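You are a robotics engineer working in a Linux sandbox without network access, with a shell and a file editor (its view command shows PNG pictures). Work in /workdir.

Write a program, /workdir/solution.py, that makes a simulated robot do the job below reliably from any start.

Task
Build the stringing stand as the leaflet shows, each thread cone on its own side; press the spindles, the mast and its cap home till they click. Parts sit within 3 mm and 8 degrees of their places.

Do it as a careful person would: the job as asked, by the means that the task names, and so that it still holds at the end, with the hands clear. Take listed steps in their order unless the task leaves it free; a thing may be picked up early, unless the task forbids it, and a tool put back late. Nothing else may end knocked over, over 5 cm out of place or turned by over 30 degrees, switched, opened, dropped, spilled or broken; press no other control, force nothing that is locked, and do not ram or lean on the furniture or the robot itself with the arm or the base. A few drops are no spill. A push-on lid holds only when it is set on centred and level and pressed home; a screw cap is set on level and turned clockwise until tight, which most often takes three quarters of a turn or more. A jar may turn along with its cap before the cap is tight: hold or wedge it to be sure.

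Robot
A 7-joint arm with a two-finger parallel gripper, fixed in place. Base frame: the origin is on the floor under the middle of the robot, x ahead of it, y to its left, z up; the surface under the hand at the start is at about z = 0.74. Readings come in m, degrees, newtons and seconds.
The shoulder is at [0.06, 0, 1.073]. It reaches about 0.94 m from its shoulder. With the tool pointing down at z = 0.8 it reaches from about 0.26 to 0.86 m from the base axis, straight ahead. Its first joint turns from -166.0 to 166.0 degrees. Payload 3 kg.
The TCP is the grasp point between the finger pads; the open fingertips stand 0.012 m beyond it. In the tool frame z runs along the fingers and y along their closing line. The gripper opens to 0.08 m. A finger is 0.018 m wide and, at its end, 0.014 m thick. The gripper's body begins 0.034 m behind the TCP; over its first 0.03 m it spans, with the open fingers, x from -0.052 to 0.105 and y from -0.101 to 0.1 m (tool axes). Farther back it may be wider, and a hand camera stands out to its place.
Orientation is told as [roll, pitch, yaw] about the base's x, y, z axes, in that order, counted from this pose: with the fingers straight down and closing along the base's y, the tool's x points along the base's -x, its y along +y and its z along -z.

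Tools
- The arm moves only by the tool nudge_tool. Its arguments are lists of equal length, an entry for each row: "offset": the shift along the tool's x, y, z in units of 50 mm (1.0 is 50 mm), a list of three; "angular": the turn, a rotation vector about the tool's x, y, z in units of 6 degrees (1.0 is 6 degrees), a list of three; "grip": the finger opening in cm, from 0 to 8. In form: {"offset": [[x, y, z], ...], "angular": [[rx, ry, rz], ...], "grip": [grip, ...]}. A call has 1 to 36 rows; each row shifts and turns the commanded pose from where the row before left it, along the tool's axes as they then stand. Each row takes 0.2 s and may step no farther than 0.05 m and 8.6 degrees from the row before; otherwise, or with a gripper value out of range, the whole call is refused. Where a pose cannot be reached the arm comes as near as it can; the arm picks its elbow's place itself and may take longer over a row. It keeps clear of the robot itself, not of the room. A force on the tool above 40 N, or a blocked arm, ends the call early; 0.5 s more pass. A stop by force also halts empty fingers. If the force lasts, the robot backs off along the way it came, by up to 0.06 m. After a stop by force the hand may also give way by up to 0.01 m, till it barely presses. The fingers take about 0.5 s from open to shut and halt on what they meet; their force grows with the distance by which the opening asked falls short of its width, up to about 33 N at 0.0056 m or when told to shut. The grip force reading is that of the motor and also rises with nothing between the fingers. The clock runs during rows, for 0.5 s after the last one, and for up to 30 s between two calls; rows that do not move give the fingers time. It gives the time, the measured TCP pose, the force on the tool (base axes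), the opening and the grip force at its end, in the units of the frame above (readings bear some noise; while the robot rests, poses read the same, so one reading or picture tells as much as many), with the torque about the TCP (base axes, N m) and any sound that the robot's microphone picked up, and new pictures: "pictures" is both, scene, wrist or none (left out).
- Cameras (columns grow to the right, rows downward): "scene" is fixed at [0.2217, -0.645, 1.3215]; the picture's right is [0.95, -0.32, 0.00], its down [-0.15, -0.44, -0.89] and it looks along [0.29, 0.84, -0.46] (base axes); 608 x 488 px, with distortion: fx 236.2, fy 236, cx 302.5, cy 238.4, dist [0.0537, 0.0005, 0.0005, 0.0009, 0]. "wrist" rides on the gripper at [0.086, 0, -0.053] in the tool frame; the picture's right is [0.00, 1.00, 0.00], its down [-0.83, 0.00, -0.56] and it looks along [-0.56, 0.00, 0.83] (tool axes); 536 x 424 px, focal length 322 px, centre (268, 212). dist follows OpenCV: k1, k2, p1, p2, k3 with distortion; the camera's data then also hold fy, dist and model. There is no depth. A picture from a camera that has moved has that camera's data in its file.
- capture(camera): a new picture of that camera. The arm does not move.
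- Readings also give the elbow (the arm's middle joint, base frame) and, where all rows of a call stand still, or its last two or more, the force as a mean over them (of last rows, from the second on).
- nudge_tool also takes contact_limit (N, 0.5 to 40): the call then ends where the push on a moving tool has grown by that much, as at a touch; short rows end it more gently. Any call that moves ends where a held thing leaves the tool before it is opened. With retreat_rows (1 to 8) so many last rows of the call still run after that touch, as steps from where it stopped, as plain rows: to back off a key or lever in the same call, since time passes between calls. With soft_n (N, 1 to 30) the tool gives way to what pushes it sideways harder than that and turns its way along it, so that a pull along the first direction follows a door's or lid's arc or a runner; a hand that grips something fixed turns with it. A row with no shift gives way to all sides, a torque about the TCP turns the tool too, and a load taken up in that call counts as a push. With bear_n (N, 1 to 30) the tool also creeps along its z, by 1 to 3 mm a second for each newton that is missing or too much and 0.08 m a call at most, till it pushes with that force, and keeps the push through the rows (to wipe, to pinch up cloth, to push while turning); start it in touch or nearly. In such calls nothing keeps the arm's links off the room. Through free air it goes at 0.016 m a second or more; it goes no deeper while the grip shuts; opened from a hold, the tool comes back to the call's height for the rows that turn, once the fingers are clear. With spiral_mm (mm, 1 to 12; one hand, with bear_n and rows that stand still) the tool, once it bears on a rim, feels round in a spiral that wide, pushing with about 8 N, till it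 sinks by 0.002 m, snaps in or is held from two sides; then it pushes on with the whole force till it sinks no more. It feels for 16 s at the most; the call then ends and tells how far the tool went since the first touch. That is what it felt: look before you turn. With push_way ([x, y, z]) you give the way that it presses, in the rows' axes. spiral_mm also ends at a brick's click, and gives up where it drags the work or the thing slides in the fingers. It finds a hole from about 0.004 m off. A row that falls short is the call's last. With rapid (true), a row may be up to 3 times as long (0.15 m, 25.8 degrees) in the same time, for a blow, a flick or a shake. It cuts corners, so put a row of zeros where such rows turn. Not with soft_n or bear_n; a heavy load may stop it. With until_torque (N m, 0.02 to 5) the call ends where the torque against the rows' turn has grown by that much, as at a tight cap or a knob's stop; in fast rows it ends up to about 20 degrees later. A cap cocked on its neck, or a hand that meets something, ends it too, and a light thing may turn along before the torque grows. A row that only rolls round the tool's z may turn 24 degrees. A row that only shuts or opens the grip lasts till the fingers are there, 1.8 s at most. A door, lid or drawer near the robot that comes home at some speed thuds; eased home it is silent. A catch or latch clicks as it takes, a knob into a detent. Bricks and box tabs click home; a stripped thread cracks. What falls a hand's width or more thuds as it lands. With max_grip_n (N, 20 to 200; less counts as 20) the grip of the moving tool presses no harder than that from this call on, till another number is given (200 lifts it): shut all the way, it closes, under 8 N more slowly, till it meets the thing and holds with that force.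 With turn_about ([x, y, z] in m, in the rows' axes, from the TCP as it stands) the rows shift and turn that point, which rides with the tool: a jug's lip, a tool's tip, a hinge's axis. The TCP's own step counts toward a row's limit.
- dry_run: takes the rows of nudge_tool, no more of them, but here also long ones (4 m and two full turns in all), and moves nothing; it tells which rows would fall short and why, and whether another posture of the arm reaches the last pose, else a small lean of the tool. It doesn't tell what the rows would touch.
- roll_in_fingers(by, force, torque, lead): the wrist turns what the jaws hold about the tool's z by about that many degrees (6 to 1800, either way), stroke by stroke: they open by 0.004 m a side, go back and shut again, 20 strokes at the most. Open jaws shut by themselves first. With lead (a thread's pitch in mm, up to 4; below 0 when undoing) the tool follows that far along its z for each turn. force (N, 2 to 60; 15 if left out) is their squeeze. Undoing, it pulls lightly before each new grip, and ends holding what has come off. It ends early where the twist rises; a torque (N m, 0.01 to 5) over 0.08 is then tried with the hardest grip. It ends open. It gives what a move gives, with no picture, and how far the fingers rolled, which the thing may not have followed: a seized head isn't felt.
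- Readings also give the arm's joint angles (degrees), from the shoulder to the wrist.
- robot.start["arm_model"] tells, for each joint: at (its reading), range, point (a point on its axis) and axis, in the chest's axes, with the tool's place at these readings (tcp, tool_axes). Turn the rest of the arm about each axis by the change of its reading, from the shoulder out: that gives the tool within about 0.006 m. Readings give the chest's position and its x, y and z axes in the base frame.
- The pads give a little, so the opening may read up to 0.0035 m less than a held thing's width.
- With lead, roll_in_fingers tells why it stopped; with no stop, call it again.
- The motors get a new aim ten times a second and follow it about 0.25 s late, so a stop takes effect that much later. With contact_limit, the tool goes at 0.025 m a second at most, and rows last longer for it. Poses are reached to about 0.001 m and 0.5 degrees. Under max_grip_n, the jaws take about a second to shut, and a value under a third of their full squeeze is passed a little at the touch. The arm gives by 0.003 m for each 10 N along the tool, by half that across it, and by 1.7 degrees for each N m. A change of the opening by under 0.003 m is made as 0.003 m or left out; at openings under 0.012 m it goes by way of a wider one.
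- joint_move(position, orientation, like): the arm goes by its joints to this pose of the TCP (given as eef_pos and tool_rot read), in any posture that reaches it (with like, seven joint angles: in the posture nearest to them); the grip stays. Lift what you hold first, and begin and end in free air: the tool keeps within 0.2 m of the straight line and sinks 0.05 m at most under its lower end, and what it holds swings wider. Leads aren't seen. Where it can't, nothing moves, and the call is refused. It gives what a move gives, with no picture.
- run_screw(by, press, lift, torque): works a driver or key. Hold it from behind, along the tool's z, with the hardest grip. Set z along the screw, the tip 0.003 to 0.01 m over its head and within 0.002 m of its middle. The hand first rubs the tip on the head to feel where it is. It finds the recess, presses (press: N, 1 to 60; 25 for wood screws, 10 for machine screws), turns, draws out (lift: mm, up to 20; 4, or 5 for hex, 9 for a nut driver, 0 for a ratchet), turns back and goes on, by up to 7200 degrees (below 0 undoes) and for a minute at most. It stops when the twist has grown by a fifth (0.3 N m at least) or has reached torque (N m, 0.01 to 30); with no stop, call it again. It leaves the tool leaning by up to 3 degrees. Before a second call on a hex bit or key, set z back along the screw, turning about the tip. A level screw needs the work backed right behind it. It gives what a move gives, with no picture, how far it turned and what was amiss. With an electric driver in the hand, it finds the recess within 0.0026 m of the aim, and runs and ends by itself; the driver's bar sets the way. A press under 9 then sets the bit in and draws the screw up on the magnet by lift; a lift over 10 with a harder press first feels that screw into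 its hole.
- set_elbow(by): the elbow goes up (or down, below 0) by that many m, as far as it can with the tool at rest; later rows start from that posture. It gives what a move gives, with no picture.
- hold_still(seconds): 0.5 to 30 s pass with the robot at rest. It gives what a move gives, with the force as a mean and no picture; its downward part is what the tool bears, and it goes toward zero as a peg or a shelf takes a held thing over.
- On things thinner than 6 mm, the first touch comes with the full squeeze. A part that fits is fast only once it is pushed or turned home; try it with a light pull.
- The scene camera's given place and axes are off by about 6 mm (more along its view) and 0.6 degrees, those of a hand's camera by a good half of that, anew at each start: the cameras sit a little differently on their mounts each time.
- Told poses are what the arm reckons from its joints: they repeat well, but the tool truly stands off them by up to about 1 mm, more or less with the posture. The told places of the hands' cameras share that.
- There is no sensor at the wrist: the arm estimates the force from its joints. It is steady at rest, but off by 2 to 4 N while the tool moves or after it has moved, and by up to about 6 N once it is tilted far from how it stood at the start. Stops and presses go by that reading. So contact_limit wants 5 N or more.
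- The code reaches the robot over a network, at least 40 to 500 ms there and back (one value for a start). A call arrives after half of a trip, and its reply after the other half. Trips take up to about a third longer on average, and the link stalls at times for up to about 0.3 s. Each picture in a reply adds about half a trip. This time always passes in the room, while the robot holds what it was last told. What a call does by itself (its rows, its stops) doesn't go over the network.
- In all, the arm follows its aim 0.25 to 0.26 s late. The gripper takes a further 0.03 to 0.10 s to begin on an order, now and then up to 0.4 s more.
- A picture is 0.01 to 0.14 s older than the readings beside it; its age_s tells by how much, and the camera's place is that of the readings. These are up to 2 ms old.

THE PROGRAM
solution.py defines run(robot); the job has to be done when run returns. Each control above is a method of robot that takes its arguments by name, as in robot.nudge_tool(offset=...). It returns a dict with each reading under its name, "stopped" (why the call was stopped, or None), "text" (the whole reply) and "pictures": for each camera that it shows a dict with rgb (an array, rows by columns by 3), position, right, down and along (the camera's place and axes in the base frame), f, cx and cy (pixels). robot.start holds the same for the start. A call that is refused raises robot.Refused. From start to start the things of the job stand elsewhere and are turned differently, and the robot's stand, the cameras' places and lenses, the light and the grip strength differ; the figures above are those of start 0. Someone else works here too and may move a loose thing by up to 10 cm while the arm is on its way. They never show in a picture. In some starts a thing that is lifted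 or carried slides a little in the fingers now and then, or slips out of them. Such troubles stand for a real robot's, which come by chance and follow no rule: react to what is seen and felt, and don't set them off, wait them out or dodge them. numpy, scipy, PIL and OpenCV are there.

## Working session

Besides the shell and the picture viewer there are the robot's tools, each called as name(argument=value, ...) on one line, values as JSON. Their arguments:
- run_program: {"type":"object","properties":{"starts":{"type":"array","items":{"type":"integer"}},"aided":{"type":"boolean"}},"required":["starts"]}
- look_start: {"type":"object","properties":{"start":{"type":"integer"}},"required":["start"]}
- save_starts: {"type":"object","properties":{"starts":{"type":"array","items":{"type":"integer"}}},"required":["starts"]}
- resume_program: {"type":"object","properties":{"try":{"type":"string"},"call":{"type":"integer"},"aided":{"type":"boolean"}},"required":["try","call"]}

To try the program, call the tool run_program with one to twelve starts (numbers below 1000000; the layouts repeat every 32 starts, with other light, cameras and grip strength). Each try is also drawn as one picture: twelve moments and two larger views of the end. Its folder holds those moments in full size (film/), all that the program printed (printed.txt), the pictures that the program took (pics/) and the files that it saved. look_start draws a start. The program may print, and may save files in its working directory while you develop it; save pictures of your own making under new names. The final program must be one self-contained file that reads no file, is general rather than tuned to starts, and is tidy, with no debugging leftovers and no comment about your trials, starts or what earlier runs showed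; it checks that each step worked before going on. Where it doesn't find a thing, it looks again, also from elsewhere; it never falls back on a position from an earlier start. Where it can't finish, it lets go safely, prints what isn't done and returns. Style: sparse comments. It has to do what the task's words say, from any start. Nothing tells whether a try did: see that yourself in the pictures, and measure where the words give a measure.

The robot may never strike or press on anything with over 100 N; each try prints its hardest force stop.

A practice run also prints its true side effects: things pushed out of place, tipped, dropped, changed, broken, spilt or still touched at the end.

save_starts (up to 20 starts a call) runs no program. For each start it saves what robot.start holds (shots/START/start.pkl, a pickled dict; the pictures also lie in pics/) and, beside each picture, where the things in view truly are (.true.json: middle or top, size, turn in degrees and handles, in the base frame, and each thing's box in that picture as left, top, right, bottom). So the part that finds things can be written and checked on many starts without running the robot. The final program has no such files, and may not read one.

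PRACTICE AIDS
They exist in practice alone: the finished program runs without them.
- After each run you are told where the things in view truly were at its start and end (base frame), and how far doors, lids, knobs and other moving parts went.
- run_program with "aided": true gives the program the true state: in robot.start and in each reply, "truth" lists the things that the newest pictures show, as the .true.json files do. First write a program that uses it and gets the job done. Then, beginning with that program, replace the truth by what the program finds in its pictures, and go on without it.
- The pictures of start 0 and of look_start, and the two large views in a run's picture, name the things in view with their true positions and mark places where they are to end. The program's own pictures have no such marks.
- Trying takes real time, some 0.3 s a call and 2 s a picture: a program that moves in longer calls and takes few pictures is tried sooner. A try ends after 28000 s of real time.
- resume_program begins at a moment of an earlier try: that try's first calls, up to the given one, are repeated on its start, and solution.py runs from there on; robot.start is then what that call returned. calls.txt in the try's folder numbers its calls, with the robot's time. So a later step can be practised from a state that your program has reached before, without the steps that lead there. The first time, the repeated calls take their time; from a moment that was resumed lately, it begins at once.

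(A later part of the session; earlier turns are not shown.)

run_program(starts=[152,153,154,155,156,157,158,159,160,161,162,163])

```text
start 152: the program ran to its end; ended at 638 s after 316 calls; force stops 0; side effects: none; picture: runs/031_start152/film.png
truly, at the start (base frame, m): stringing stand base middle [0.604, -0.127, 0.753], turned -94.0 degrees; cone seat middle [0.364, -0.212, 0.751], turned -39.0 degrees; lime thread cone middle [0.789, 0.122, 0.798], turned -84.0 degrees; cone seat middle [0.536, 0.077, 0.751], turned 84.0 degrees; violet thread cone middle [0.36, -0.068, 0.798], turned -50.0 degrees; thread guide arm middle [0.736, -0.305, 0.746], turned 97.0 degrees; small bead cup middle [0.647, 0.169, 0.753], turned 170.0 degrees; cone spindle middle [0.649, -0.369, 0.803], turned -92.0 degrees; cone spindle middle [0.647, -0.424, 0.803], turned -92.0 degrees; square mast middle [0.645, -0.479, 0.85], turned -92.0 degrees; mast cap middle [0.608, -0.298, 0.75], turned -54.0 degrees; spindle block middle [0.647, -0.424, 0.754], turned -92.0 degrees
truly, at the end (base frame, m): stringing stand base middle [0.604, -0.127, 0.753], turned -94.0 degrees; cone seat middle [0.618, -0.198, 0.777], turned -29.0 degrees; lime thread cone middle [0.631, -0.059, 0.835], turned -153.0 degrees; cone seat middle [0.629, -0.059, 0.777], turned 52.0 degrees; violet thread cone middle [0.618, -0.199, 0.835], turned -75.0 degrees; thread guide arm middle [0.624, -0.128, 0.932], turned -94.0 degrees; small bead cup middle [0.569, -0.123, 0.761], turned 75.0 degrees; square mast middle [0.624, -0.128, 0.849], turned 175.0 degrees; mast cap middle [0.624, -0.128, 0.948], turned 75.0 degrees
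The stand is built.

start 153: the program ran to its end; ended at 560 s after 285 calls; force stops 0; side effects: none; picture: runs/031_start153/film.png
truly, at the start (base frame, m): stringing stand base middle [0.476, 0.445, 0.753], turned -46.0 degrees; cone seat middle [0.189, 0.627, 0.751], turned 5.0 degrees; lime thread cone middle [0.257, 0.53, 0.798], turned -8.0 degrees; cone seat middle [0.158, 0.77, 0.751], turned -153.0 degrees; violet thread cone middle [0.29, 0.718, 0.798], turned 96.0 degrees; thread guide arm middle [0.402, 0.273, 0.746], turned 176.0 degrees; small bead cup middle [0.515, 0.589, 0.753], turned -13.0 degrees; cone spindle middle [0.713, 0.439, 0.803], turned -50.0 degrees; cone spindle middle [0.748, 0.397, 0.803], turned -50.0 degrees; square mast middle [0.784, 0.355, 0.85], turned -50.0 degrees; mast cap middle [0.742, 0.272, 0.75], turned -141.0 degrees
truly, at the end (base frame, m): stringing stand base middle [0.476, 0.445, 0.753], turned -46.0 degrees; lime thread cone middle [0.441, 0.509, 0.835], turned -24.0 degrees; violet thread cone middle [0.539, 0.41, 0.835], turned 92.0 degrees; thread guide arm middle [0.49, 0.459, 0.932], turned -45.0 degrees; small bead cup middle [0.451, 0.421, 0.761], turned -162.0 degrees; square mast middle [0.49, 0.459, 0.849], turned -135.0 degrees; mast cap middle [0.49, 0.459, 0.948], turned -86.0 degrees
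The stand is built.

start 154: the program ran to its end; ended at 539 s after 254 calls; force stops 0; side effects: none; picture: runs/031_start154/film.png
truly, at the start (base frame, m): stringing stand base middle [0.473, 0.46, 0.753], turned -44.0 degrees; cone seat middle [0.514, 0.595, 0.751], turned 100.0 degrees; lime thread cone middle [0.321, 0.729, 0.798], turned -40.0 degrees; cone seat middle [0.359, 0.374, 0.751], turned -143.0 degrees; violet thread cone middle [0.26, 0.566, 0.798], turned 125.0 degrees; thread guide arm middle [0.597, 0.254, 0.746], turned 133.0 degrees; small bead cup middle [0.122, 0.7, 0.753], turned 91.0 degrees; cone spindle middle [0.668, 0.4, 0.803], turned -24.0 degrees; cone spindle middle [0.718, 0.377, 0.803], turned -24.0 degrees; square mast middle [0.768, 0.355, 0.85], turned -24.0 degrees; mast cap middle [0.605, 0.559, 0.75], turned 137.0 degrees
truly, at the end (base frame, m): stringing stand base middle [0.473, 0.46, 0.753], turned -44.0 degrees; lime thread cone middle [0.435, 0.522, 0.835], turned -140.0 degrees; violet thread cone middle [0.536, 0.424, 0.835], turned 126.0 degrees; thread guide arm middle [0.487, 0.475, 0.932], turned -45.0 degrees; small bead cup middle [0.449, 0.435, 0.761], turned -5.0 degrees; square mast middle [0.487, 0.474, 0.849], turned -135.0 degrees; mast cap middle [0.487, 0.474, 0.948], turned -102.0 degrees
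The stand is built.

start 155: the program ran to its end; ended at 111 s after 32 calls; force stops 0; side effects: none; picture: runs/031_start155/film.png
truly, at the start (base frame, m): stringing stand base middle [0.57, -0.1, 0.753], turned -90.0 degrees; cone seat middle [0.655, 0.078, 0.751], turned 27.0 degrees; lime thread cone middle [0.366, 0.212, 0.798], turned -109.0 degrees; cone seat middle [0.686, -0.011, 0.751], turned -179.0 degrees; violet thread cone middle [0.521, 0.122, 0.798], turned 147.0 degrees; thread guide arm middle [0.392, -0.203, 0.746], turned 57.0 degrees; small bead cup middle [0.676, 0.226, 0.753], turned 155.0 degrees; cone spindle middle [0.613, -0.304, 0.803], turned -106.0 degrees; cone spindle middle [0.598, -0.357, 0.803], turned -106.0 degrees; square mast middle [0.583, -0.41, 0.85], turned -106.0 degrees; mast cap middle [0.648, -0.482, 0.75], turned 8.0 degrees
truly, at the end (base frame, m): stringing stand base middle [0.57, -0.1, 0.753], turned -90.0 degrees; cone seat middle [0.655, 0.078, 0.751], turned 27.0 degrees; lime thread cone middle [0.366, 0.212, 0.798], turned -109.0 degrees; cone seat middle [0.686, -0.011, 0.751], turned -179.0 degrees; violet thread cone middle [0.521, 0.122, 0.798], turned 147.0 degrees; thread guide arm middle [0.392, -0.203, 0.746], turned 57.0 degrees; small bead cup middle [0.676, 0.226, 0.753], turned 155.0 degrees; cone spindle middle [0.613, -0.304, 0.803], turned -106.0 degrees; cone spindle middle [0.598, -0.357, 0.803], turned -106.0 degrees; square mast middle [0.583, -0.41, 0.85], turned -106.0 degrees; mast cap middle [0.648, -0.482, 0.75], turned 8.0 degrees
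Stopped: not in sight: lime
Not done: spindle for the lime cone (not begun)
Not done: spindle for the violet cone (not begun)
Not done: seat for the lime cone (not begun)
Not done: seat for the violet cone (not begun)
Not done: lime cone (not begun)
Not done: violet cone (not begun)
Not done: mast (not begun)
Not done: guide arm (not begun)
Not done: mast cap (not begun)
Not done: bead cup (not begun)

start 156: the program ran to its end; ended at 568 s after 274 calls; force stops 0; side effects: none; picture: runs/031_start156/film.png
truly, at the start (base frame, m): stringing stand base middle [0.439, 0.235, 0.753], turned 104.0 degrees; cone seat middle [0.552, 0.704, 0.751], turned 84.0 degrees; lime thread cone middle [0.285, 0.493, 0.798], turned -160.0 degrees; cone seat middle [0.381, 0.664, 0.751], turned -67.0 degrees; violet thread cone middle [0.496, 0.485, 0.798], turned 133.0 degrees; thread guide arm middle [0.771, 0.113, 0.746], turned -129.0 degrees; small bead cup middle [0.19, 0.61, 0.753], turned 151.0 degrees; cone spindle middle [0.642, 0.326, 0.803], turned -40.0 degrees; cone spindle middle [0.685, 0.291, 0.803], turned -40.0 degrees; square mast middle [0.727, 0.256, 0.85], turned -40.0 degrees; mast cap middle [0.715, 0.459, 0.75], turned 103.0 degrees
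truly, at the end (base frame, m): stringing stand base middle [0.439, 0.235, 0.753], turned 104.0 degrees; lime thread cone middle [0.437, 0.162, 0.835], turned 157.0 degrees; violet thread cone middle [0.403, 0.298, 0.835], turned 126.0 degrees; thread guide arm middle [0.42, 0.229, 0.932], turned -76.0 degrees; small bead cup middle [0.473, 0.243, 0.761], turned 28.0 degrees; square mast middle [0.42, 0.23, 0.849], turned 14.0 degrees; mast cap middle [0.42, 0.23, 0.948], turned 5.0 degrees; spindle block middle [0.685, 0.291, 0.754], turned -40.0 degrees
The stand is built.

start 157: the program ran to its end; ended at 564 s after 278 calls; force stops 0; side effects: none; picture: runs/031_start157/film.png
truly, at the start (base frame, m): stringing stand base middle [0.421, -0.227, 0.753], turned -3.0 degrees; cone seat middle [0.593, 0.084, 0.751], turned 137.0 degrees; lime thread cone middle [0.454, 0.106, 0.798], turned -102.0 degrees; cone seat middle [0.465, 0.013, 0.751], turned -118.0 degrees; violet thread cone middle [0.698, -0.113, 0.798], turned 41.0 degrees; thread guide arm middle [0.6, -0.422, 0.746], turned -102.0 degrees; small bead cup middle [0.619, 0.214, 0.753], turned 174.0 degrees; cone spindle middle [0.693, -0.341, 0.803], turned -84.0 degrees; cone spindle middle [0.699, -0.396, 0.803], turned -84.0 degrees; square mast middle [0.704, -0.451, 0.85], turned -84.0 degrees; mast cap middle [0.572, -0.036, 0.75], turned 163.0 degrees
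truly, at the end (base frame, m): stringing stand base middle [0.421, -0.227, 0.753], turned -3.0 degrees; cone seat middle [0.352, -0.203, 0.777], turned 82.0 degrees; lime thread cone middle [0.354, -0.203, 0.835], turned -153.0 degrees; cone seat middle [0.492, -0.211, 0.777], turned -98.0 degrees; violet thread cone middle [0.493, -0.211, 0.835], turned 25.0 degrees; thread guide arm middle [0.422, -0.207, 0.932], turned -3.0 degrees; small bead cup middle [0.419, -0.262, 0.761], turned 14.0 degrees; square mast middle [0.422, -0.207, 0.849], turned 177.0 degrees; mast cap middle [0.422, -0.207, 0.948], turned 143.0 degrees; spindle block middle [0.699, -0.396, 0.754], turned -84.0 degrees
The stand is built.

start 158: the program ran to its end; ended at 742 s after 344 calls; force stops 0; side effects: none; picture: runs/031_start158/film.png
truly, at the start (base frame, m): stringing stand base middle [0.261, 0.41, 0.753], turned -50.0 degrees; cone seat middle [0.35, 0.524, 0.751], turned 65.0 degrees; lime thread cone middle [0.589, 0.497, 0.798], turned 61.0 degrees; cone seat middle [0.219, 0.795, 0.751], turned -180.0 degrees; violet thread cone middle [0.327, 0.744, 0.798], turned 64.0 degrees; thread guide arm middle [0.539, 0.319, 0.746], turned 127.0 degrees; small bead cup middle [0.469, 0.607, 0.753], turned 45.0 degrees; cone spindle middle [0.642, 0.422, 0.803], turned -58.0 degrees; cone spindle middle [0.671, 0.375, 0.803], turned -58.0 degrees; square mast middle [0.7, 0.328, 0.85], turned -58.0 degrees; mast cap middle [0.8, 0.417, 0.75], turned -8.0 degrees
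truly, at the end (base frame, m): stringing stand base middle [0.261, 0.41, 0.753], turned -50.0 degrees; lime thread cone middle [0.233, 0.477, 0.835], turned 52.0 degrees; violet thread cone middle [0.322, 0.37, 0.835], turned -44.0 degrees; thread guide arm middle [0.277, 0.423, 0.932], turned -50.0 degrees; small bead cup middle [0.234, 0.387, 0.761], turned -29.0 degrees; square mast middle [0.277, 0.423, 0.849], turned 40.0 degrees; mast cap middle [0.277, 0.423, 0.948], turned -81.0 degrees
The stand is built.

start 159: the program ran to its end; ended at 681 s after 278 calls; force stops 0; side effects: none; picture: runs/031_start159/film.png
truly, at the start (base frame, m): stringing stand base middle [0.651, 0.46, 0.753], turned 110.0 degrees; cone seat middle [0.385, 0.443, 0.751], turned -19.0 degrees; lime thread cone middle [0.504, 0.755, 0.798], turned -98.0 degrees; cone seat middle [0.32, 0.617, 0.751], turned -20.0 degrees; violet thread cone middle [0.471, 0.556, 0.798], turned 141.0 degrees; thread guide arm middle [0.542, 0.236, 0.746], turned -29.0 degrees; small bead cup middle [0.398, 0.691, 0.753], turned 108.0 degrees; cone spindle middle [0.747, 0.281, 0.803], turned -11.0 degrees; cone spindle middle [0.801, 0.271, 0.803], turned -11.0 degrees; square mast middle [0.855, 0.26, 0.85], turned -11.0 degrees; mast cap middle [0.721, 0.175, 0.75], turned 2.0 degrees
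truly, at the end (base frame, m): stringing stand base middle [0.572, 0.404, 0.753], turned 120.0 degrees; lime thread cone middle [0.589, 0.333, 0.835], turned 96.0 degrees; cone seat middle [0.589, 0.333, 0.777], turned -34.0 degrees; violet thread cone middle [0.52, 0.454, 0.835], turned 132.0 degrees; thread guide arm middle [0.554, 0.393, 0.932], turned 120.0 degrees; small bead cup middle [0.603, 0.421, 0.761], turned -171.0 degrees; square mast middle [0.554, 0.394, 0.849], turned -150.0 degrees; mast cap middle [0.554, 0.394, 0.948], turned 129.0 degrees
The stand is built.

start 160: the program ran to its end; ended at 792 s after 361 calls; force stops 0; side effects: none; picture: runs/031_start160/film.png
truly, at the start (base frame, m): stringing stand base middle [0.532, 0.428, 0.753], turned 35.0 degrees; cone seat middle [0.422, 0.239, 0.751], turned -130.0 degrees; lime thread cone middle [0.418, 0.554, 0.798], turned 134.0 degrees; cone seat middle [0.268, 0.363, 0.751], turned 162.0 degrees; violet thread cone middle [0.468, 0.678, 0.798], turned 0.0 degrees; thread guide arm middle [0.699, 0.092, 0.746], turned -65.0 degrees; small bead cup middle [0.217, 0.615, 0.753], turned 33.0 degrees; cone spindle middle [0.681, 0.312, 0.803], turned -27.0 degrees; cone spindle middle [0.73, 0.288, 0.803], turned -27.0 degrees; square mast middle [0.779, 0.263, 0.85], turned -27.0 degrees; mast cap middle [0.607, 0.248, 0.75], turned -69.0 degrees
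truly, at the end (base frame, m): stringing stand base middle [0.532, 0.428, 0.753], turned 35.0 degrees; lime thread cone middle [0.464, 0.405, 0.835], turned 122.0 degrees; violet thread cone middle [0.579, 0.483, 0.835], turned -94.0 degrees; thread guide arm middle [0.52, 0.444, 0.932], turned 34.0 degrees; small bead cup middle [0.552, 0.399, 0.761], turned 2.0 degrees; square mast middle [0.521, 0.444, 0.849], turned -145.0 degrees; mast cap middle [0.521, 0.444, 0.948], turned -38.0 degrees; stringing stand leaflet middle [0.826, 0.493, 0.873], turned -46.0 degrees; spindle block middle [0.73, 0.288, 0.754], turned -27.0 degrees
The stand is built.

start 161: the program ran to its end; ended at 537 s after 247 calls; force stops 0; side effects: none; picture: runs/031_start161/film.png
truly, at the start (base frame, m): stringing stand base middle [0.413, 0.42, 0.753], turned 87.0 degrees; cone seat middle [0.512, 0.608, 0.751], turned 144.0 degrees; lime thread cone middle [0.467, 0.799, 0.798], turned -106.0 degrees; cone seat middle [0.233, 0.618, 0.751], turned -130.0 degrees; violet thread cone middle [0.36, 0.67, 0.798], turned -1.0 degrees; thread guide arm middle [0.513, 0.185, 0.746], turned -79.0 degrees; small bead cup middle [0.076, 0.707, 0.753], turned 139.0 degrees; cone spindle middle [0.678, 0.361, 0.803], turned -48.0 degrees; cone spindle middle [0.714, 0.321, 0.803], turned -48.0 degrees; square mast middle [0.751, 0.28, 0.85], turned -48.0 degrees; mast cap middle [0.584, 0.489, 0.75], turned -127.0 degrees
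truly, at the end (base frame, m): stringing stand base middle [0.413, 0.42, 0.753], turned 87.0 degrees; lime thread cone middle [0.389, 0.352, 0.835], turned 95.0 degrees; violet thread cone middle [0.398, 0.492, 0.835], turned -59.0 degrees; thread guide arm middle [0.394, 0.421, 0.932], turned -94.0 degrees; small bead cup middle [0.449, 0.418, 0.761], turned -40.0 degrees; square mast middle [0.393, 0.421, 0.849], turned -94.0 degrees; mast cap middle [0.393, 0.421, 0.948], turned -118.0 degrees
The stand is built.

start 162: the program ran to its end; ended at 534 s after 250 calls; force stops 0; side effects: none; picture: runs/031_start162/film.png
truly, at the start (base frame, m): stringing stand base middle [0.631, -0.009, 0.753], turned -92.0 degrees; cone seat middle [0.659, 0.476, 0.751], turned -166.0 degrees; lime thread cone middle [0.763, 0.261, 0.798], turned 159.0 degrees; cone seat middle [0.781, 0.09, 0.751], turned 177.0 degrees; violet thread cone middle [0.471, -0.048, 0.798], turned -13.0 degrees; thread guide arm middle [0.442, -0.295, 0.746], turned 154.0 degrees; small bead cup middle [0.63, 0.298, 0.753], turned 137.0 degrees; cone spindle middle [0.679, -0.213, 0.803], turned -99.0 degrees; cone spindle middle [0.671, -0.267, 0.803], turned -99.0 degrees; square mast middle [0.663, -0.321, 0.85], turned -99.0 degrees; mast cap middle [0.525, 0.184, 0.75], turned -110.0 degrees; spindle block middle [0.671, -0.267, 0.754], turned -99.0 degrees
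truly, at the end (base frame, m): stringing stand base middle [0.631, -0.009, 0.753], turned -92.0 degrees; cone seat middle [0.654, 0.06, 0.777], turned 78.0 degrees; lime thread cone middle [0.653, 0.06, 0.835], turned 79.0 degrees; cone seat middle [0.649, -0.08, 0.777], turned -138.0 degrees; violet thread cone middle [0.649, -0.079, 0.835], turned 16.0 degrees; thread guide arm middle [0.651, -0.009, 0.932], turned -92.0 degrees; small bead cup middle [0.597, -0.007, 0.761], turned 36.0 degrees; square mast middle [0.651, -0.01, 0.849], turned -91.0 degrees; mast cap middle [0.651, -0.01, 0.948], turned -85.0 degrees
The stand is built.

start 163: the program ran to its end; ended at 581 s after 265 calls; force stops 0; side effects: none; picture: runs/031_start163/film.png
truly, at the start (base frame, m): stringing stand base middle [0.554, 0.399, 0.753], turned -42.0 degrees; cone seat middle [0.294, 0.455, 0.751], turned 134.0 degrees; lime thread cone middle [0.499, 0.662, 0.798], turned 48.0 degrees; cone seat middle [0.398, 0.326, 0.751], turned 26.0 degrees; violet thread cone middle [0.407, 0.529, 0.798], turned -50.0 degrees; thread guide arm middle [0.49, 0.18, 0.746], turned -104.0 degrees; small bead cup middle [0.447, 0.741, 0.753], turned -14.0 degrees; cone spindle middle [0.716, 0.316, 0.803], turned -35.0 degrees; cone spindle middle [0.761, 0.284, 0.803], turned -35.0 degrees; square mast middle [0.805, 0.253, 0.85], turned -35.0 degrees; mast cap middle [0.348, 0.401, 0.75], turned 92.0 degrees; spindle block middle [0.761, 0.284, 0.754], turned -35.0 degrees
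truly, at the end (base frame, m): stringing stand base middle [0.554, 0.399, 0.753], turned -42.0 degrees; lime thread cone middle [0.515, 0.46, 0.835], turned -72.0 degrees; violet thread cone middle [0.618, 0.366, 0.835], turned -122.0 degrees; thread guide arm middle [0.567, 0.414, 0.932], turned -42.0 degrees; small bead cup middle [0.53, 0.373, 0.761], turned -26.0 degrees; square mast middle [0.567, 0.413, 0.849], turned -132.0 degrees; mast cap middle [0.567, 0.413, 0.948], turned 167.0 degrees
The stand is built.
```

```bash
cd /workdir && ls runs/031_start155/pics; python3 - <<'E'
import cv2,glob,numpy as np
fs=sorted(glob.glob('/workdir/runs/031_start155/pics/*wrist.png'))
ims=[cv2.resize(cv2.imread(f)[::-1,::-1],None,fx=.7,fy=.7,interpolation=cv2.INTER_AREA) for f in fs]
for im,f in zip(ims,fs): cv2.putText(im,f.split('/')[-1][:3],(3,18),0,.6,(0,0,255),2)
while len(ims)%5: ims.append(ims[0]*0)
cv2.imwrite('/workdir/tmp/a.png',np.vstack([np.hstack(ims[i:i+5]) for i in range(0,len(ims),5)]))
E
cat runs/031_start155/pics/$(ls runs/031_start155/pics | grep json | sed -n 4p)
```

```text
000_scene.json
000_scene.png
000_wrist.json
000_wrist.png
002_wrist.json
002_wrist.png
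005_wrist.json
005_wrist.png
007_wrist.json
007_wrist.png
010_wrist.json
010_wrist.png
013_wrist.json
013_wrist.png
015_wrist.json
015_wrist.png
018_wrist.json
018_wrist.png
021_wrist.json
021_wrist.png
023_wrist.json
023_wrist.png
026_wrist.json
026_wrist.png
028_wrist.json
028_wrist.png
031_wrist.json
031_wrist.png
033_wrist.json
033_wrist.png
036_wrist.json
036_wrist.png
038_wrist.json
038_wrist.png
041_wrist.json
041_wrist.png
{"position": [0.3845, -0.2499, 1.224], "right": [0.6099, 0.7925, -0.0035], "down": [0.7499, -0.5757, 0.3258], "along": [0.2562, -0.2013, -0.9454], "f": 322.5, "cx": 268.0, "cy": 212.0, "age_s": 0.041}
```

View /workdir/tmp/a.png

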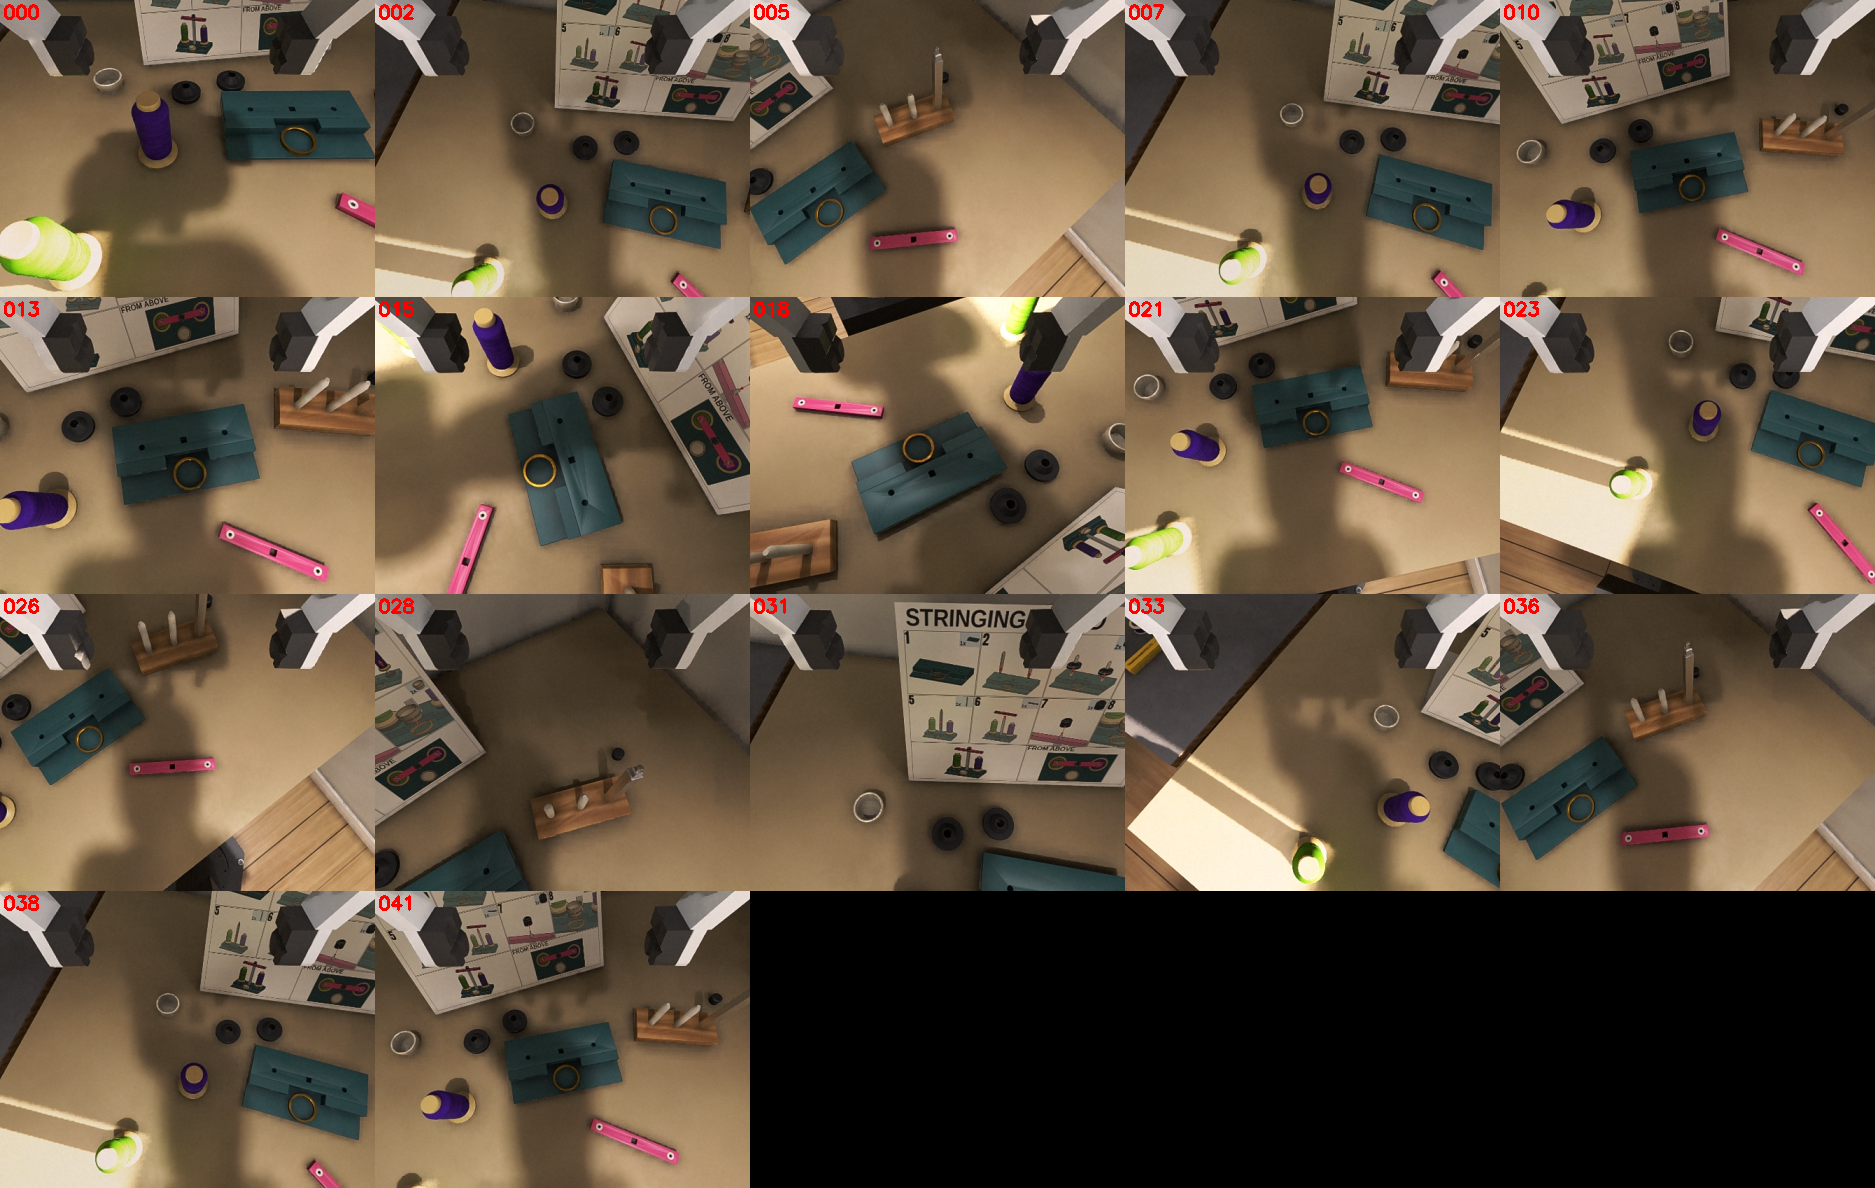

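```bash
cd /workdir && ls shots | wc -l; ls shots | sort -n | tr '\n' ' '; ls shots/$(ls shots | head -1) shots/$(ls shots | head -1)/pics; python3 - <<'E'
import cv2,glob,numpy as np,re
best={}
for d in sorted(glob.glob('/workdir/runs/*_start*')):
    s=int(d.split('start')[1]); fs=sorted(glob.glob(d+'/pics/*wrist.png'))[1:8]
    if len(fs)<4: continue
    best[s]=max(float((cv2.imread(f)[:310].min(2)>200).mean()) for f in fs)
print(len(best),{s:round(v,3) for s,v in sorted(best.items(),key=lambda x:-x[1])[:25]})
E
```

```text
32
0 1 2 3 4 5 6 7 8 9 10 11 12 13 14 15 16 17 18 19 20 21 22 23 24 25 26 27 28 29 30 31 shots/0:
pics
start.pkl

shots/0/pics:
000_scene.json
000_scene.png
000_scene.true.json
000_wrist.json
000_wrist.png
000_wrist.true.json
143 {12: 0.402, 69: 0.376, 67: 0.269, 128: 0.219, 9: 0.201, 52: 0.178, 88: 0.174, 63: 0.171, 75: 0.139, 160: 0.135, 3: 0.132, 60: 0.105, 6: 0.098, 101: 0.097, 5: 0.094, 15: 0.089, 17: 0.074, 50: 0.071, 85: 0.07, 102: 0.058, 150: 0.056, 35: 0.054, 59: 0.052, 144: 0.039, 163: 0.037}
```

save_starts(starts=[1000,1001,1002,1003,1004,1005,1006,1007,1008,1009,1010,1011,1012,1013,1014,1015,1016,1017,1018,1019])

```text
shots/1000: start.pkl, pics/000_scene.true.json, pics/000_wrist.true.json
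shots/1001: start.pkl, pics/000_scene.true.json, pics/000_wrist.true.json
shots/1002: start.pkl, pics/000_scene.true.json, pics/000_wrist.true.json
shots/1003: start.pkl, pics/000_scene.true.json, pics/000_wrist.true.json
shots/1004: start.pkl, pics/000_scene.true.json, pics/000_wrist.true.json
shots/1005: start.pkl, pics/000_scene.true.json, pics/000_wrist.true.json
shots/1006: start.pkl, pics/000_scene.true.json, pics/000_wrist.true.json
shots/1007: start.pkl, pics/000_scene.true.json, pics/000_wrist.true.json
shots/1008: start.pkl, pics/000_scene.true.json, pics/000_wrist.true.json
shots/1009: start.pkl, pics/000_scene.true.json, pics/000_wrist.true.json
shots/1010: start.pkl, pics/000_scene.true.json, pics/000_wrist.true.json
shots/1011: start.pkl, pics/000_scene.true.json, pics/000_wrist.true.json
shots/1012: start.pkl, pics/000_scene.true.json, pics/000_wrist.true.json
shots/1013: start.pkl, pics/000_scene.true.json, pics/000_wrist.true.json
shots/1014: start.pkl, pics/000_scene.true.json, pics/000_wrist.true.json
shots/1015: start.pkl, pics/000_scene.true.json, pics/000_wrist.true.json
shots/1016: start.pkl, pics/000_scene.true.json, pics/000_wrist.true.json
shots/1017: start.pkl, pics/000_scene.true.json, pics/000_wrist.true.json
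shots/1018: start.pkl, pics/000_scene.true.json, pics/000_wrist.true.json
shots/1019: start.pkl, pics/000_scene.true.json, pics/000_wrist.true.json
```

```bash
cd /workdir && md5sum solution.py && wc -l src/* && cat src/10_shapes* src/30_find*
```

```text
e46c8c47a6b13004e78de9a3f38652be  solution.py
  168 src/00_head.py
  102 src/10_shapes.py
  188 src/20_fit.py
  167 src/30_find.py
  269 src/40_arm.py
  232 src/50_bench.py
  235 src/60_plan.py
  482 src/70_job.py
 1843 total


# ---------------------------------------------------------------- the things, each with its foot at the origin

DECK, SOCKET_X, SOCKET_Y, RING_Y = 0.026, 0.07, 0.02, -0.035


def on_leaflet(points):
    """From across and up the leaning page to the leaflet's frame."""
    return points @ turn("x", 63.5).T


SHAPES = {
    "leaflet": Shape([Solid(np.array([[x, y, z] for x in (-0.21, 0.21)
                                      for y, z in ((0.001, 0.002), (0.132, 0.265), (0.193, 0.002))]))],
                     [on_leaflet(rectangle(0.041, 0.162, 0.0155, 0.084, 0.0005))],
                     on_leaflet(lattice([-0.19, -0.16, -0.04, -0.015, 0.015, 0.03, 0.175, 0.195], [0.02, 0.07], 0))),
    "base": Shape([box(-0.115, 0.115, -0.065, 0.065, 0.001, 0.0068), box(-0.115, 0.115, 0, 0.065, 0.001, DECK),
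                   box(-0.115, -0.0363, -0.0198, 0.001, 0.001, DECK), box(0.0363, 0.115, -0.0198, 0.001, 0.001, DECK),
                   Solid(np.vstack([circle(0.0272, z, 0, RING_Y) for z in (0.0068, 0.0153)]))],
                  [np.array([[side * x, y, DECK] for side in (-1, 1)
                             for x, y in [(0.115, 0.065), (0.115, -0.0198), (0.0363, -0.0198), (0.0363, 0)][::side]]),
                   rectangle(-0.0053, 0.0053, SOCKET_Y - 0.0053, SOCKET_Y + 0.0053, DECK)]
                  + [circle(0.0048, DECK, side * SOCKET_X, SOCKET_Y, 16) for side in (-1, 1)]
                  + [circle(r, 0.0153, 0, RING_Y) for r in (0.0272, 0.0236)],
                  lattice([-0.1, -0.045, 0.045, 0.1], [-0.05, 0, 0.05], 0.005)),
    "block": Shape([box(-0.085, 0.085, -0.035, 0.035, 0, 0.028)], [rectangle(-0.085, 0.085, -0.035, 0.035, 0.028)],
                   lattice([-0.072, -0.028, 0.028, 0.072], [-0.022, 0, 0.022], 0.024)),
    "spindle": Shape([lathe((0.003, 0), (0.0044, 0.002), (0.0044, 0.0153)),
                      lathe((0.0066, 0.0153), (0.0066, 0.093), (0.003, 0.1013))], [circle(0.003, 0.1013, n=12)],
                     lattice(0, 0, np.linspace(0.025, 0.09, 6))),
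    "mast": Shape([post(0.0046, 0, 0.017), post(0.0073, 0.017, 0.1778), post(0.005, 0.1778, 0.1878),
                   lathe((0.0036, 0.1878), (0.0036, 0.197), (0.0027, 0.199))],
                  [rectangle(-0.0073, 0.0073, -0.0073, 0.0073, 0.1778), rectangle(-0.005, 0.005, -0.005, 0.005, 0.1878)],
                  lattice(0, 0, np.linspace(0.025, 0.17, 8))),
    "seat": Shape([lathe((0.0279, 0), (0.0281, 0.01)), lathe((0.0177, 0.01), (0.0097, 0.0216))],
                  [circle(0.0281, 0.01), circle(0.0072, 0.0216, n=16), circle(0.0072, 0, n=16)], circle(0.02, 0.008, n=10)),
    "arm": Shape([box(-0.085, 0.085, -0.011, 0.011, 0, 0.012)],
                 [rectangle(-0.0054, 0.0054, -0.0054, 0.0054, 0.012)]
                 + [circle(r, 0.0123, side * SOCKET_X, n=16) for side in (-1, 1) for r in (0.0063, 0.0029)],
                 lattice([-0.055, -0.035, -0.015, 0.015, 0.035, 0.055], [-0.003, 0.003], 0.01)),
    "cap": Shape([lathe((0.012, 0), (0.012, 0.0155), (0.0092, 0.0186))],
                 [circle(0.0092, 0.0186), circle(0.0037, 0, n=12)],
                 lattice([-0.004, 0.004], [-0.004, 0.004], [0.006, 0.013])),
    "cup": Shape([lathe((0.022, 0), (0.022, 0.0108)), lathe((0.0209, 0.006), (0.0259, 0.0157), (0.0261, 0.0261))],
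                 [circle(0.0261, 0.0261), circle(0.0246, 0.0272), circle(0.0229, 0.0261), circle(0.022, 0)],
                 circle(0.017, 0.016, n=10)),
}
WALL = Shape([box(0, 1.1, -0.05, 0.05, 0, 1)], core=np.zeros((1, 3)))
SHAPES["lime"] = SHAPES["violet"] = Shape(
    [lathe((0.0296, 0), (0.0313, 0.0043), (0.023, 0.0146)), lathe((0.0228, 0.0126), (0.0232, 0.0981), (0.0148, 0.11)),
     lathe((0.0148, 0.108), (0.0131, 0.1172))], [circle(0.0131, 0.1172)],
    np.vstack([circle(0.0195, z, n=6) for z in (0.04, 0.07, 0.095)]))

# Log colour against the table's (red less green, blue less green, brightness) and how far it may stray.
PAINT = {
    "leaflet": ((-0.09, 0.2, 0.15), (0.1, 0.1, 0.6)),
    "base": ((-0.52, 0.3, -0.45), (0.2, 0.2, 0.7)),
    "lime": ((-0.62, -1.4, -1.0), (0.3, 0.5, 0.9)),
    "violet": ((0.5, 1.35, -0.9), (0.3, 0.45, 0.9)),
    "arm": ((0.68, 0.62, -0.05), (0.28, 0.25, 0.7)),
    "block": ((0.17, -0.17, -0.2), (0.09, 0.14, 0.6)),
    "seat": ((-0.13, 0.27, -1.1), (0.13, 0.14, 0.5)),
    "cap": ((-0.13, 0.26, -0.95), (0.13, 0.14, 0.5)),
    "cup": ((-0.08, 0.16, 0.15), (0.09, 0.1, 0.5)),
    "spindle": ((-0.06, 0.13, 0.05), (0.12, 0.14, 0.6)),
    "mast": ((-0.08, 0.2, -0.1), (0.2, 0.3, 1.0)),
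}
PERIOD = {"leaflet": 360, "base": 360, "block": 180, "arm": 180, "mast": 90}

# The tilts at which a part can come to rest.
TILTS = {"spindle": (0, 90), "mast": (0, 90), "lime": (0, 95), "violet": (0, 95), "seat": (0, 90, 180), "arm": (0,),
         "cap": (0, 90, 180), "cup": (0, 76, 180)}


def resting(kind, tilt, axis="y"):
    """A part's pose on a level top, tilted that far, with its middle over the origin."""
    shape, R = SHAPES[kind], turn(axis, tilt)
    return frame(-(R @ shape.middle) * [1, 1, 0] - UP * (shape.points @ R[2]).min(), R)


RESTS = {kind: [resting(kind, tilt) for tilt in tilts] for kind, tilts in TILTS.items()}
RESTS["arm"].append(resting("arm", 90, "x"))


def finger(side):
    """A finger's pieces, in the tool's axes from the face of its pad."""
    pad = [(0, 0.0094), (0.014, 0.0094), (0, -0.0061), (0.0078, -0.0061), (0.0135, -0.0061)]
    stem = [(0.0082, -0.0061), (0.0145, -0.0061), (0.017, -0.024), (0.026, -0.024), (0.017, -0.04), (0.028, -0.04)]
    return Shape([Solid(np.array([[x, side * y, z] for x in (-0.0076, front) for y, z in piece]))
                  for front, piece in ((0.0088, pad), (0.0096, stem))])


def pad_borders(side):
    """The lines that bound a finger's black pad, in the tool's axes turned over."""
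    lines = [[(8.8, 1.5, 9.4), (8.8, 8.4, 9.4)], [(8.9, 9.35, 7.8), (9.1, 9.35, -4.8)],
             [(7.9, 7.95, -6.2), (-5.9, 7.95, -6.2)], [(-7.65, 7, -6.25), (-7.65, 1.9, -6.25)]]
    return Shape([], list(np.array(lines) * [-0.001, 0.001 * side, -0.001]))


FINGERS = {side: finger(side) for side in (-1, 1)}
PAD_BORDERS = {side: pad_borders(side) for side in (-1, 1)}


# ---------------------------------------------------------------- finding things

def table_colour(views):
    pixels = lattice(np.arange(10, 530, 8), np.arange(10, 310, 8), 0)[:, :2]
    levels = [sample(view.level, pixels)[np.abs(radius(view.on_plane(pixels, TABLE)) - 0.55) < 0.2] for view in views]
    return np.median(np.vstack(levels), 0)


def likeness(level, kind):
    """How well log colours, told against the table's, match this kind of thing, from 0 to 1."""
    mean, width = np.array(PAINT[kind], np.float32)
    colour = np.stack([level[..., 0] - level[..., 1], level[..., 2] - level[..., 1], level.mean(-1)], -1)
    return np.exp(-0.5 * (((colour - mean) / width) ** 2).sum(-1)).astype(np.float32)


def surround(view, shape, T):
    """Points on the table that show just outside a thing's silhouette."""
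    pixels = np.clip(view.project(apply(T, shape.points)), -600, 1100)
    grown = (pixels[:, None] + circle(7, 0, n=8)[:, :2]).reshape(-1, 2)
    hull = cv2.convexHull(grown.astype(np.float32))[:, 0]
    return view.on_plane(spaced(hull, hull, 10)[0], TABLE)


def look_up(view, images, points, shifts, layer=0):
    """The images' mean over the points that are in sight, for each shift of them, and their share."""
    pixels = view.project(points + shifts[:, None]).round().astype(int)
    columns, rows = np.clip(pixels[..., 0], 0, view.width - 1), np.clip(pixels[..., 1], 0, view.height - 1)
    seen = view.free[rows, columns]
    return (images[layer, rows, columns] * seen).sum(1) / np.maximum(seen.sum(1), 1), seen.mean(1)


def edge_match(view, shape, T, shifts, step, blockers=()):
    """How well a thing's outline meets the edges in the picture, for each shift, and the share in sight."""
    points, normals = outline(view, shape, T, blockers, step)
    if len(points) < 10:
        return np.zeros(len(shifts)), 0
    layers = np.round(np.arctan2(normals[:, 1], normals[:, 0]) * 8 / np.pi).astype(int) % 8
    return look_up(view, view.edges, apply(T, points), shifts, layers)


def best_shift(view, shape, T, blockers):
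    """The shift of up to a centimetre at which a thing's outline meets the edges best."""
    ticks = np.linspace(-0.01, 0.01, 21)
    shifts = lattice(ticks, ticks, 0)
    return shifts[edge_match(view, shape, T, shifts, 4, blockers)[0].argmax()]


def colour_match(view, paint, shape, T, shifts):
    inner, share = look_up(view, paint[None], apply(T, shape.core), shifts)
    match = inner * (share > 0.45)
    likely = match > 0.35
    if likely.any():
        match[likely] *= 1 - 0.7 * look_up(view, paint[None], surround(view, shape, T), shifts[likely])[0]
    return match * likely


def refine(view, kind, T, blockers, riders=(), slack=0.004):
    """Shifts and turns a thing on the table till it meets the edges. Gives the support and the pose."""
    shape = SHAPES[kind]
    middle = apply(T, shape.middle)
    members = [(shape, T), *riders]

    def change(v):
        return frame(middle) @ standing(*v, 0) @ frame(-middle)

    def scene(v):
        moved = [(s, change(v) @ U) for s, U in members]
        return [(view, s, U, [*blockers, *moved]) for s, U in moved]

    width = np.clip(slack * view.f / np.linalg.norm(middle - view.eye), 3, 10)
    turning = 4 if kind in PERIOD or abs(T[2, 2]) < 0.95 else 0.01
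    v, support = fit_edges(scene, [1.5 * slack, 1.5 * slack, turning], np.geomspace(width, 1.5, 4))
    return support, change(v) @ T


def search(view, kind, table, blockers, rest, centre=None, reach=0.15, least=0.25, keep=4):
    """Where the picture shows this kind of thing resting on the table: (merit, pose), the best first."""
    shape, paint = SHAPES[kind], likeness(view.level - table, kind)
    pixel = (view.eye[2] - TABLE) / view.f
    step = (5 if shape.size > 0.1 else 3.5) * pixel
    centre, reach = (view.on_plane(view.centre, TABLE), 0.5) if centre is None else (centre, reach)
    ticks = np.arange(-reach, reach, step)
    spots = lattice(centre[0] + ticks, centre[1] + ticks, 0)
    core = apply(rest, shape.core)
    height = TABLE + core[:, 2].mean()
    blur = max(np.ptp(core[:, :2], axis=0).min() / 2, 0.004) / pixel
    near = cv2.GaussianBlur(cv2.dilate(paint, np.ones((5, 5), np.uint8)), (0, 0), 0.7 * blur)
    spots = spots[(np.abs(radius(spots) - 0.6) < 0.38) & (look_up(view, near[None], UP[None] * height, spots)[0] > 0.3)]
    spots = spots[view.sees(spots + UP * height, blockers)]
    period = 360 if abs(rest[2, 2]) < 0.95 else PERIOD.get(kind, 1)
    yaws = np.arange(0, period, min(np.degrees(1.3 * step / shape.size), 20))
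    cells = np.floor(spots[:, :2] / (0.2 if shape.size > 0.08 else 0.1)) @ [1, 100]
    found = []
    for cell in np.unique(cells):
        here = spots[cells == cell]
        middle = here.mean(0)
        for yaw in yaws:
            if kind == "leaflet" and abs(wrap(yaw + 90 - bearing(middle))) > 45:
                continue
            T = standing(*middle[:2], yaw) @ rest
            colour = colour_match(view, paint, shape, T, here - middle)
            shifts, colour = (here - middle)[colour > least], colour[colour > least]
            if len(shifts) == 0:
                continue
            edges, share = edge_match(view, shape, T, shifts, max(3, 0.15 * shape.size / step))
            merit = edges ** 2 * colour * share
            found += [(merit[i], frame(shifts[i]) @ T) for i in np.argsort(-merit)[:6]]
    found.sort(key=lambda f: -f[0])
    tried, results = [], []
    for _, T in found:
        if len(tried) == keep:
            break
        if all(apart(T[:3, 3], U[:3, 3]) > 3 * step or np.abs(T[:3, :3] - U[:3, :3]).max() > 0.3 for U in tried):
            tried.append(T)
            support, T = refine(view, kind, T, blockers, slack=step)
            results.append((support * colour_match(view, paint, shape, T, np.zeros((1, 3)))[0], T))
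    return sorted(results, key=lambda f: -f[0])


def raise_along_sight(view, views, shape, T):
    """Of the poses that look like T in one picture, but lie higher or lean, the one that the others bear out."""
    middle, length = apply(T, shape.middle), T[:3, np.argmax(shape.high - shape.low)]
    ray = unit(view.eye - middle)
    found = []
    for lean in (0, -7, 7, -14, 14, -22, 22) if shape.size > 0.045 and abs(length[2]) < 0.5 else (0,):
        U = about(middle, lean * unit(np.cross(ray, length))) @ T
        rises = TABLE + np.arange(0, 0.033, 0.002) - apply(U, shape.points)[:, 2].min()
        shifts = rises[:, None] * ray / ray[2]
        match = sum(np.multiply(*edge_match(other, shape, U, shifts, 4)) for other in views)
        found.append((match.max(), frame(shifts[match.argmax()]) @ U))
    return max(found, key=lambda f: f[0])


def fit_freely(views, shape, T, blockers):
    """Shifts and turns a thing in all ways till it meets the edges in these pictures."""
    middle = apply(T, shape.middle)

    def changed(v):
        return frame(v[:3]) @ about(middle, v[3:]) @ T

    v, _ = fit_edges(lambda v: [(view, shape, changed(v), blockers) for view in views],
                     [0.005] * 3 + [8] * 3, (5, 4, 3, 2, 1.5))
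    return changed(v)


def fit_in_hand(view, shape, place, slack):
    """Fits a part between the pads, starting from this place in the tool's frame."""
    def changed(v):
        return frame(v[:3], Rotation.from_rotvec(v[3:], degrees=True).as_matrix()) @ place

    v, support = fit_edges(lambda v: [(view, shape, view.tool @ changed(v), [])],
                           [0.0008 * slack, 0.0004, 0.0005 * slack, 0.8, 1.5 * slack, 0.8], (5, 3, 2, 1.5, 1.5))
    return support, changed(v)


def slid_places(view, shape, place, keep=4):
    """The likeliest places to which a part may have swung between the pads, and those to which it may have sunk."""
    offsets = lattice(np.arange(-0.012, 0.0121, 0.0012), 0, np.arange(-0.004, 0.0041, 0.001))
    found = []
    for swing, slide in product(np.arange(-24, 25, 3), (0, 0.009, 0.018, 0.027)):
        moved = frame((0, 0, slide), turn("y", swing)) @ place
        match = edge_match(view, shape, view.tool @ moved, offsets @ view.tool[:3, :3].T, 4)[0]
        found.append((match.max(), frame(offsets[match.argmax()]) @ moved))
    sunk = [frame(-by * view.tool[2, :3] * [1, 0, 1]) @ place for by in np.arange(0.004, 0.033, 0.002)]
    return [moved for _, moved in sorted(found, key=lambda f: -f[0])[:keep]] + sunk
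```

```bash
cd /workdir && ls runs/031_start155 runs/031_start155/pics && cat runs/031_start155/printed.txt | tail -20
```

```text
runs/031_start155:
calls.txt
film
film.png
pics
printed.txt
solution.py

runs/031_start155/pics:
000_scene.json
000_scene.png
000_wrist.json
000_wrist.png
002_wrist.json
002_wrist.png
005_wrist.json
005_wrist.png
007_wrist.json
007_wrist.png
010_wrist.json
010_wrist.png
013_wrist.json
013_wrist.png
015_wrist.json
015_wrist.png
018_wrist.json
018_wrist.png
021_wrist.json
021_wrist.png
023_wrist.json
023_wrist.png
026_wrist.json
026_wrist.png
028_wrist.json
028_wrist.png
031_wrist.json
031_wrist.png
033_wrist.json
033_wrist.png
036_wrist.json
036_wrist.png
038_wrist.json
038_wrist.png
041_wrist.json
041_wrist.png
Stopped: not in sight: lime
Not done: spindle for the lime cone (not begun)
Not done: spindle for the violet cone (not begun)
Not done: seat for the lime cone (not begun)
Not done: seat for the violet cone (not begun)
Not done: lime cone (not begun)
Not done: violet cone (not begun)
Not done: mast (not begun)
Not done: guide arm (not begun)
Not done: mast cap (not begun)
Not done: bead cup (not begun)
```

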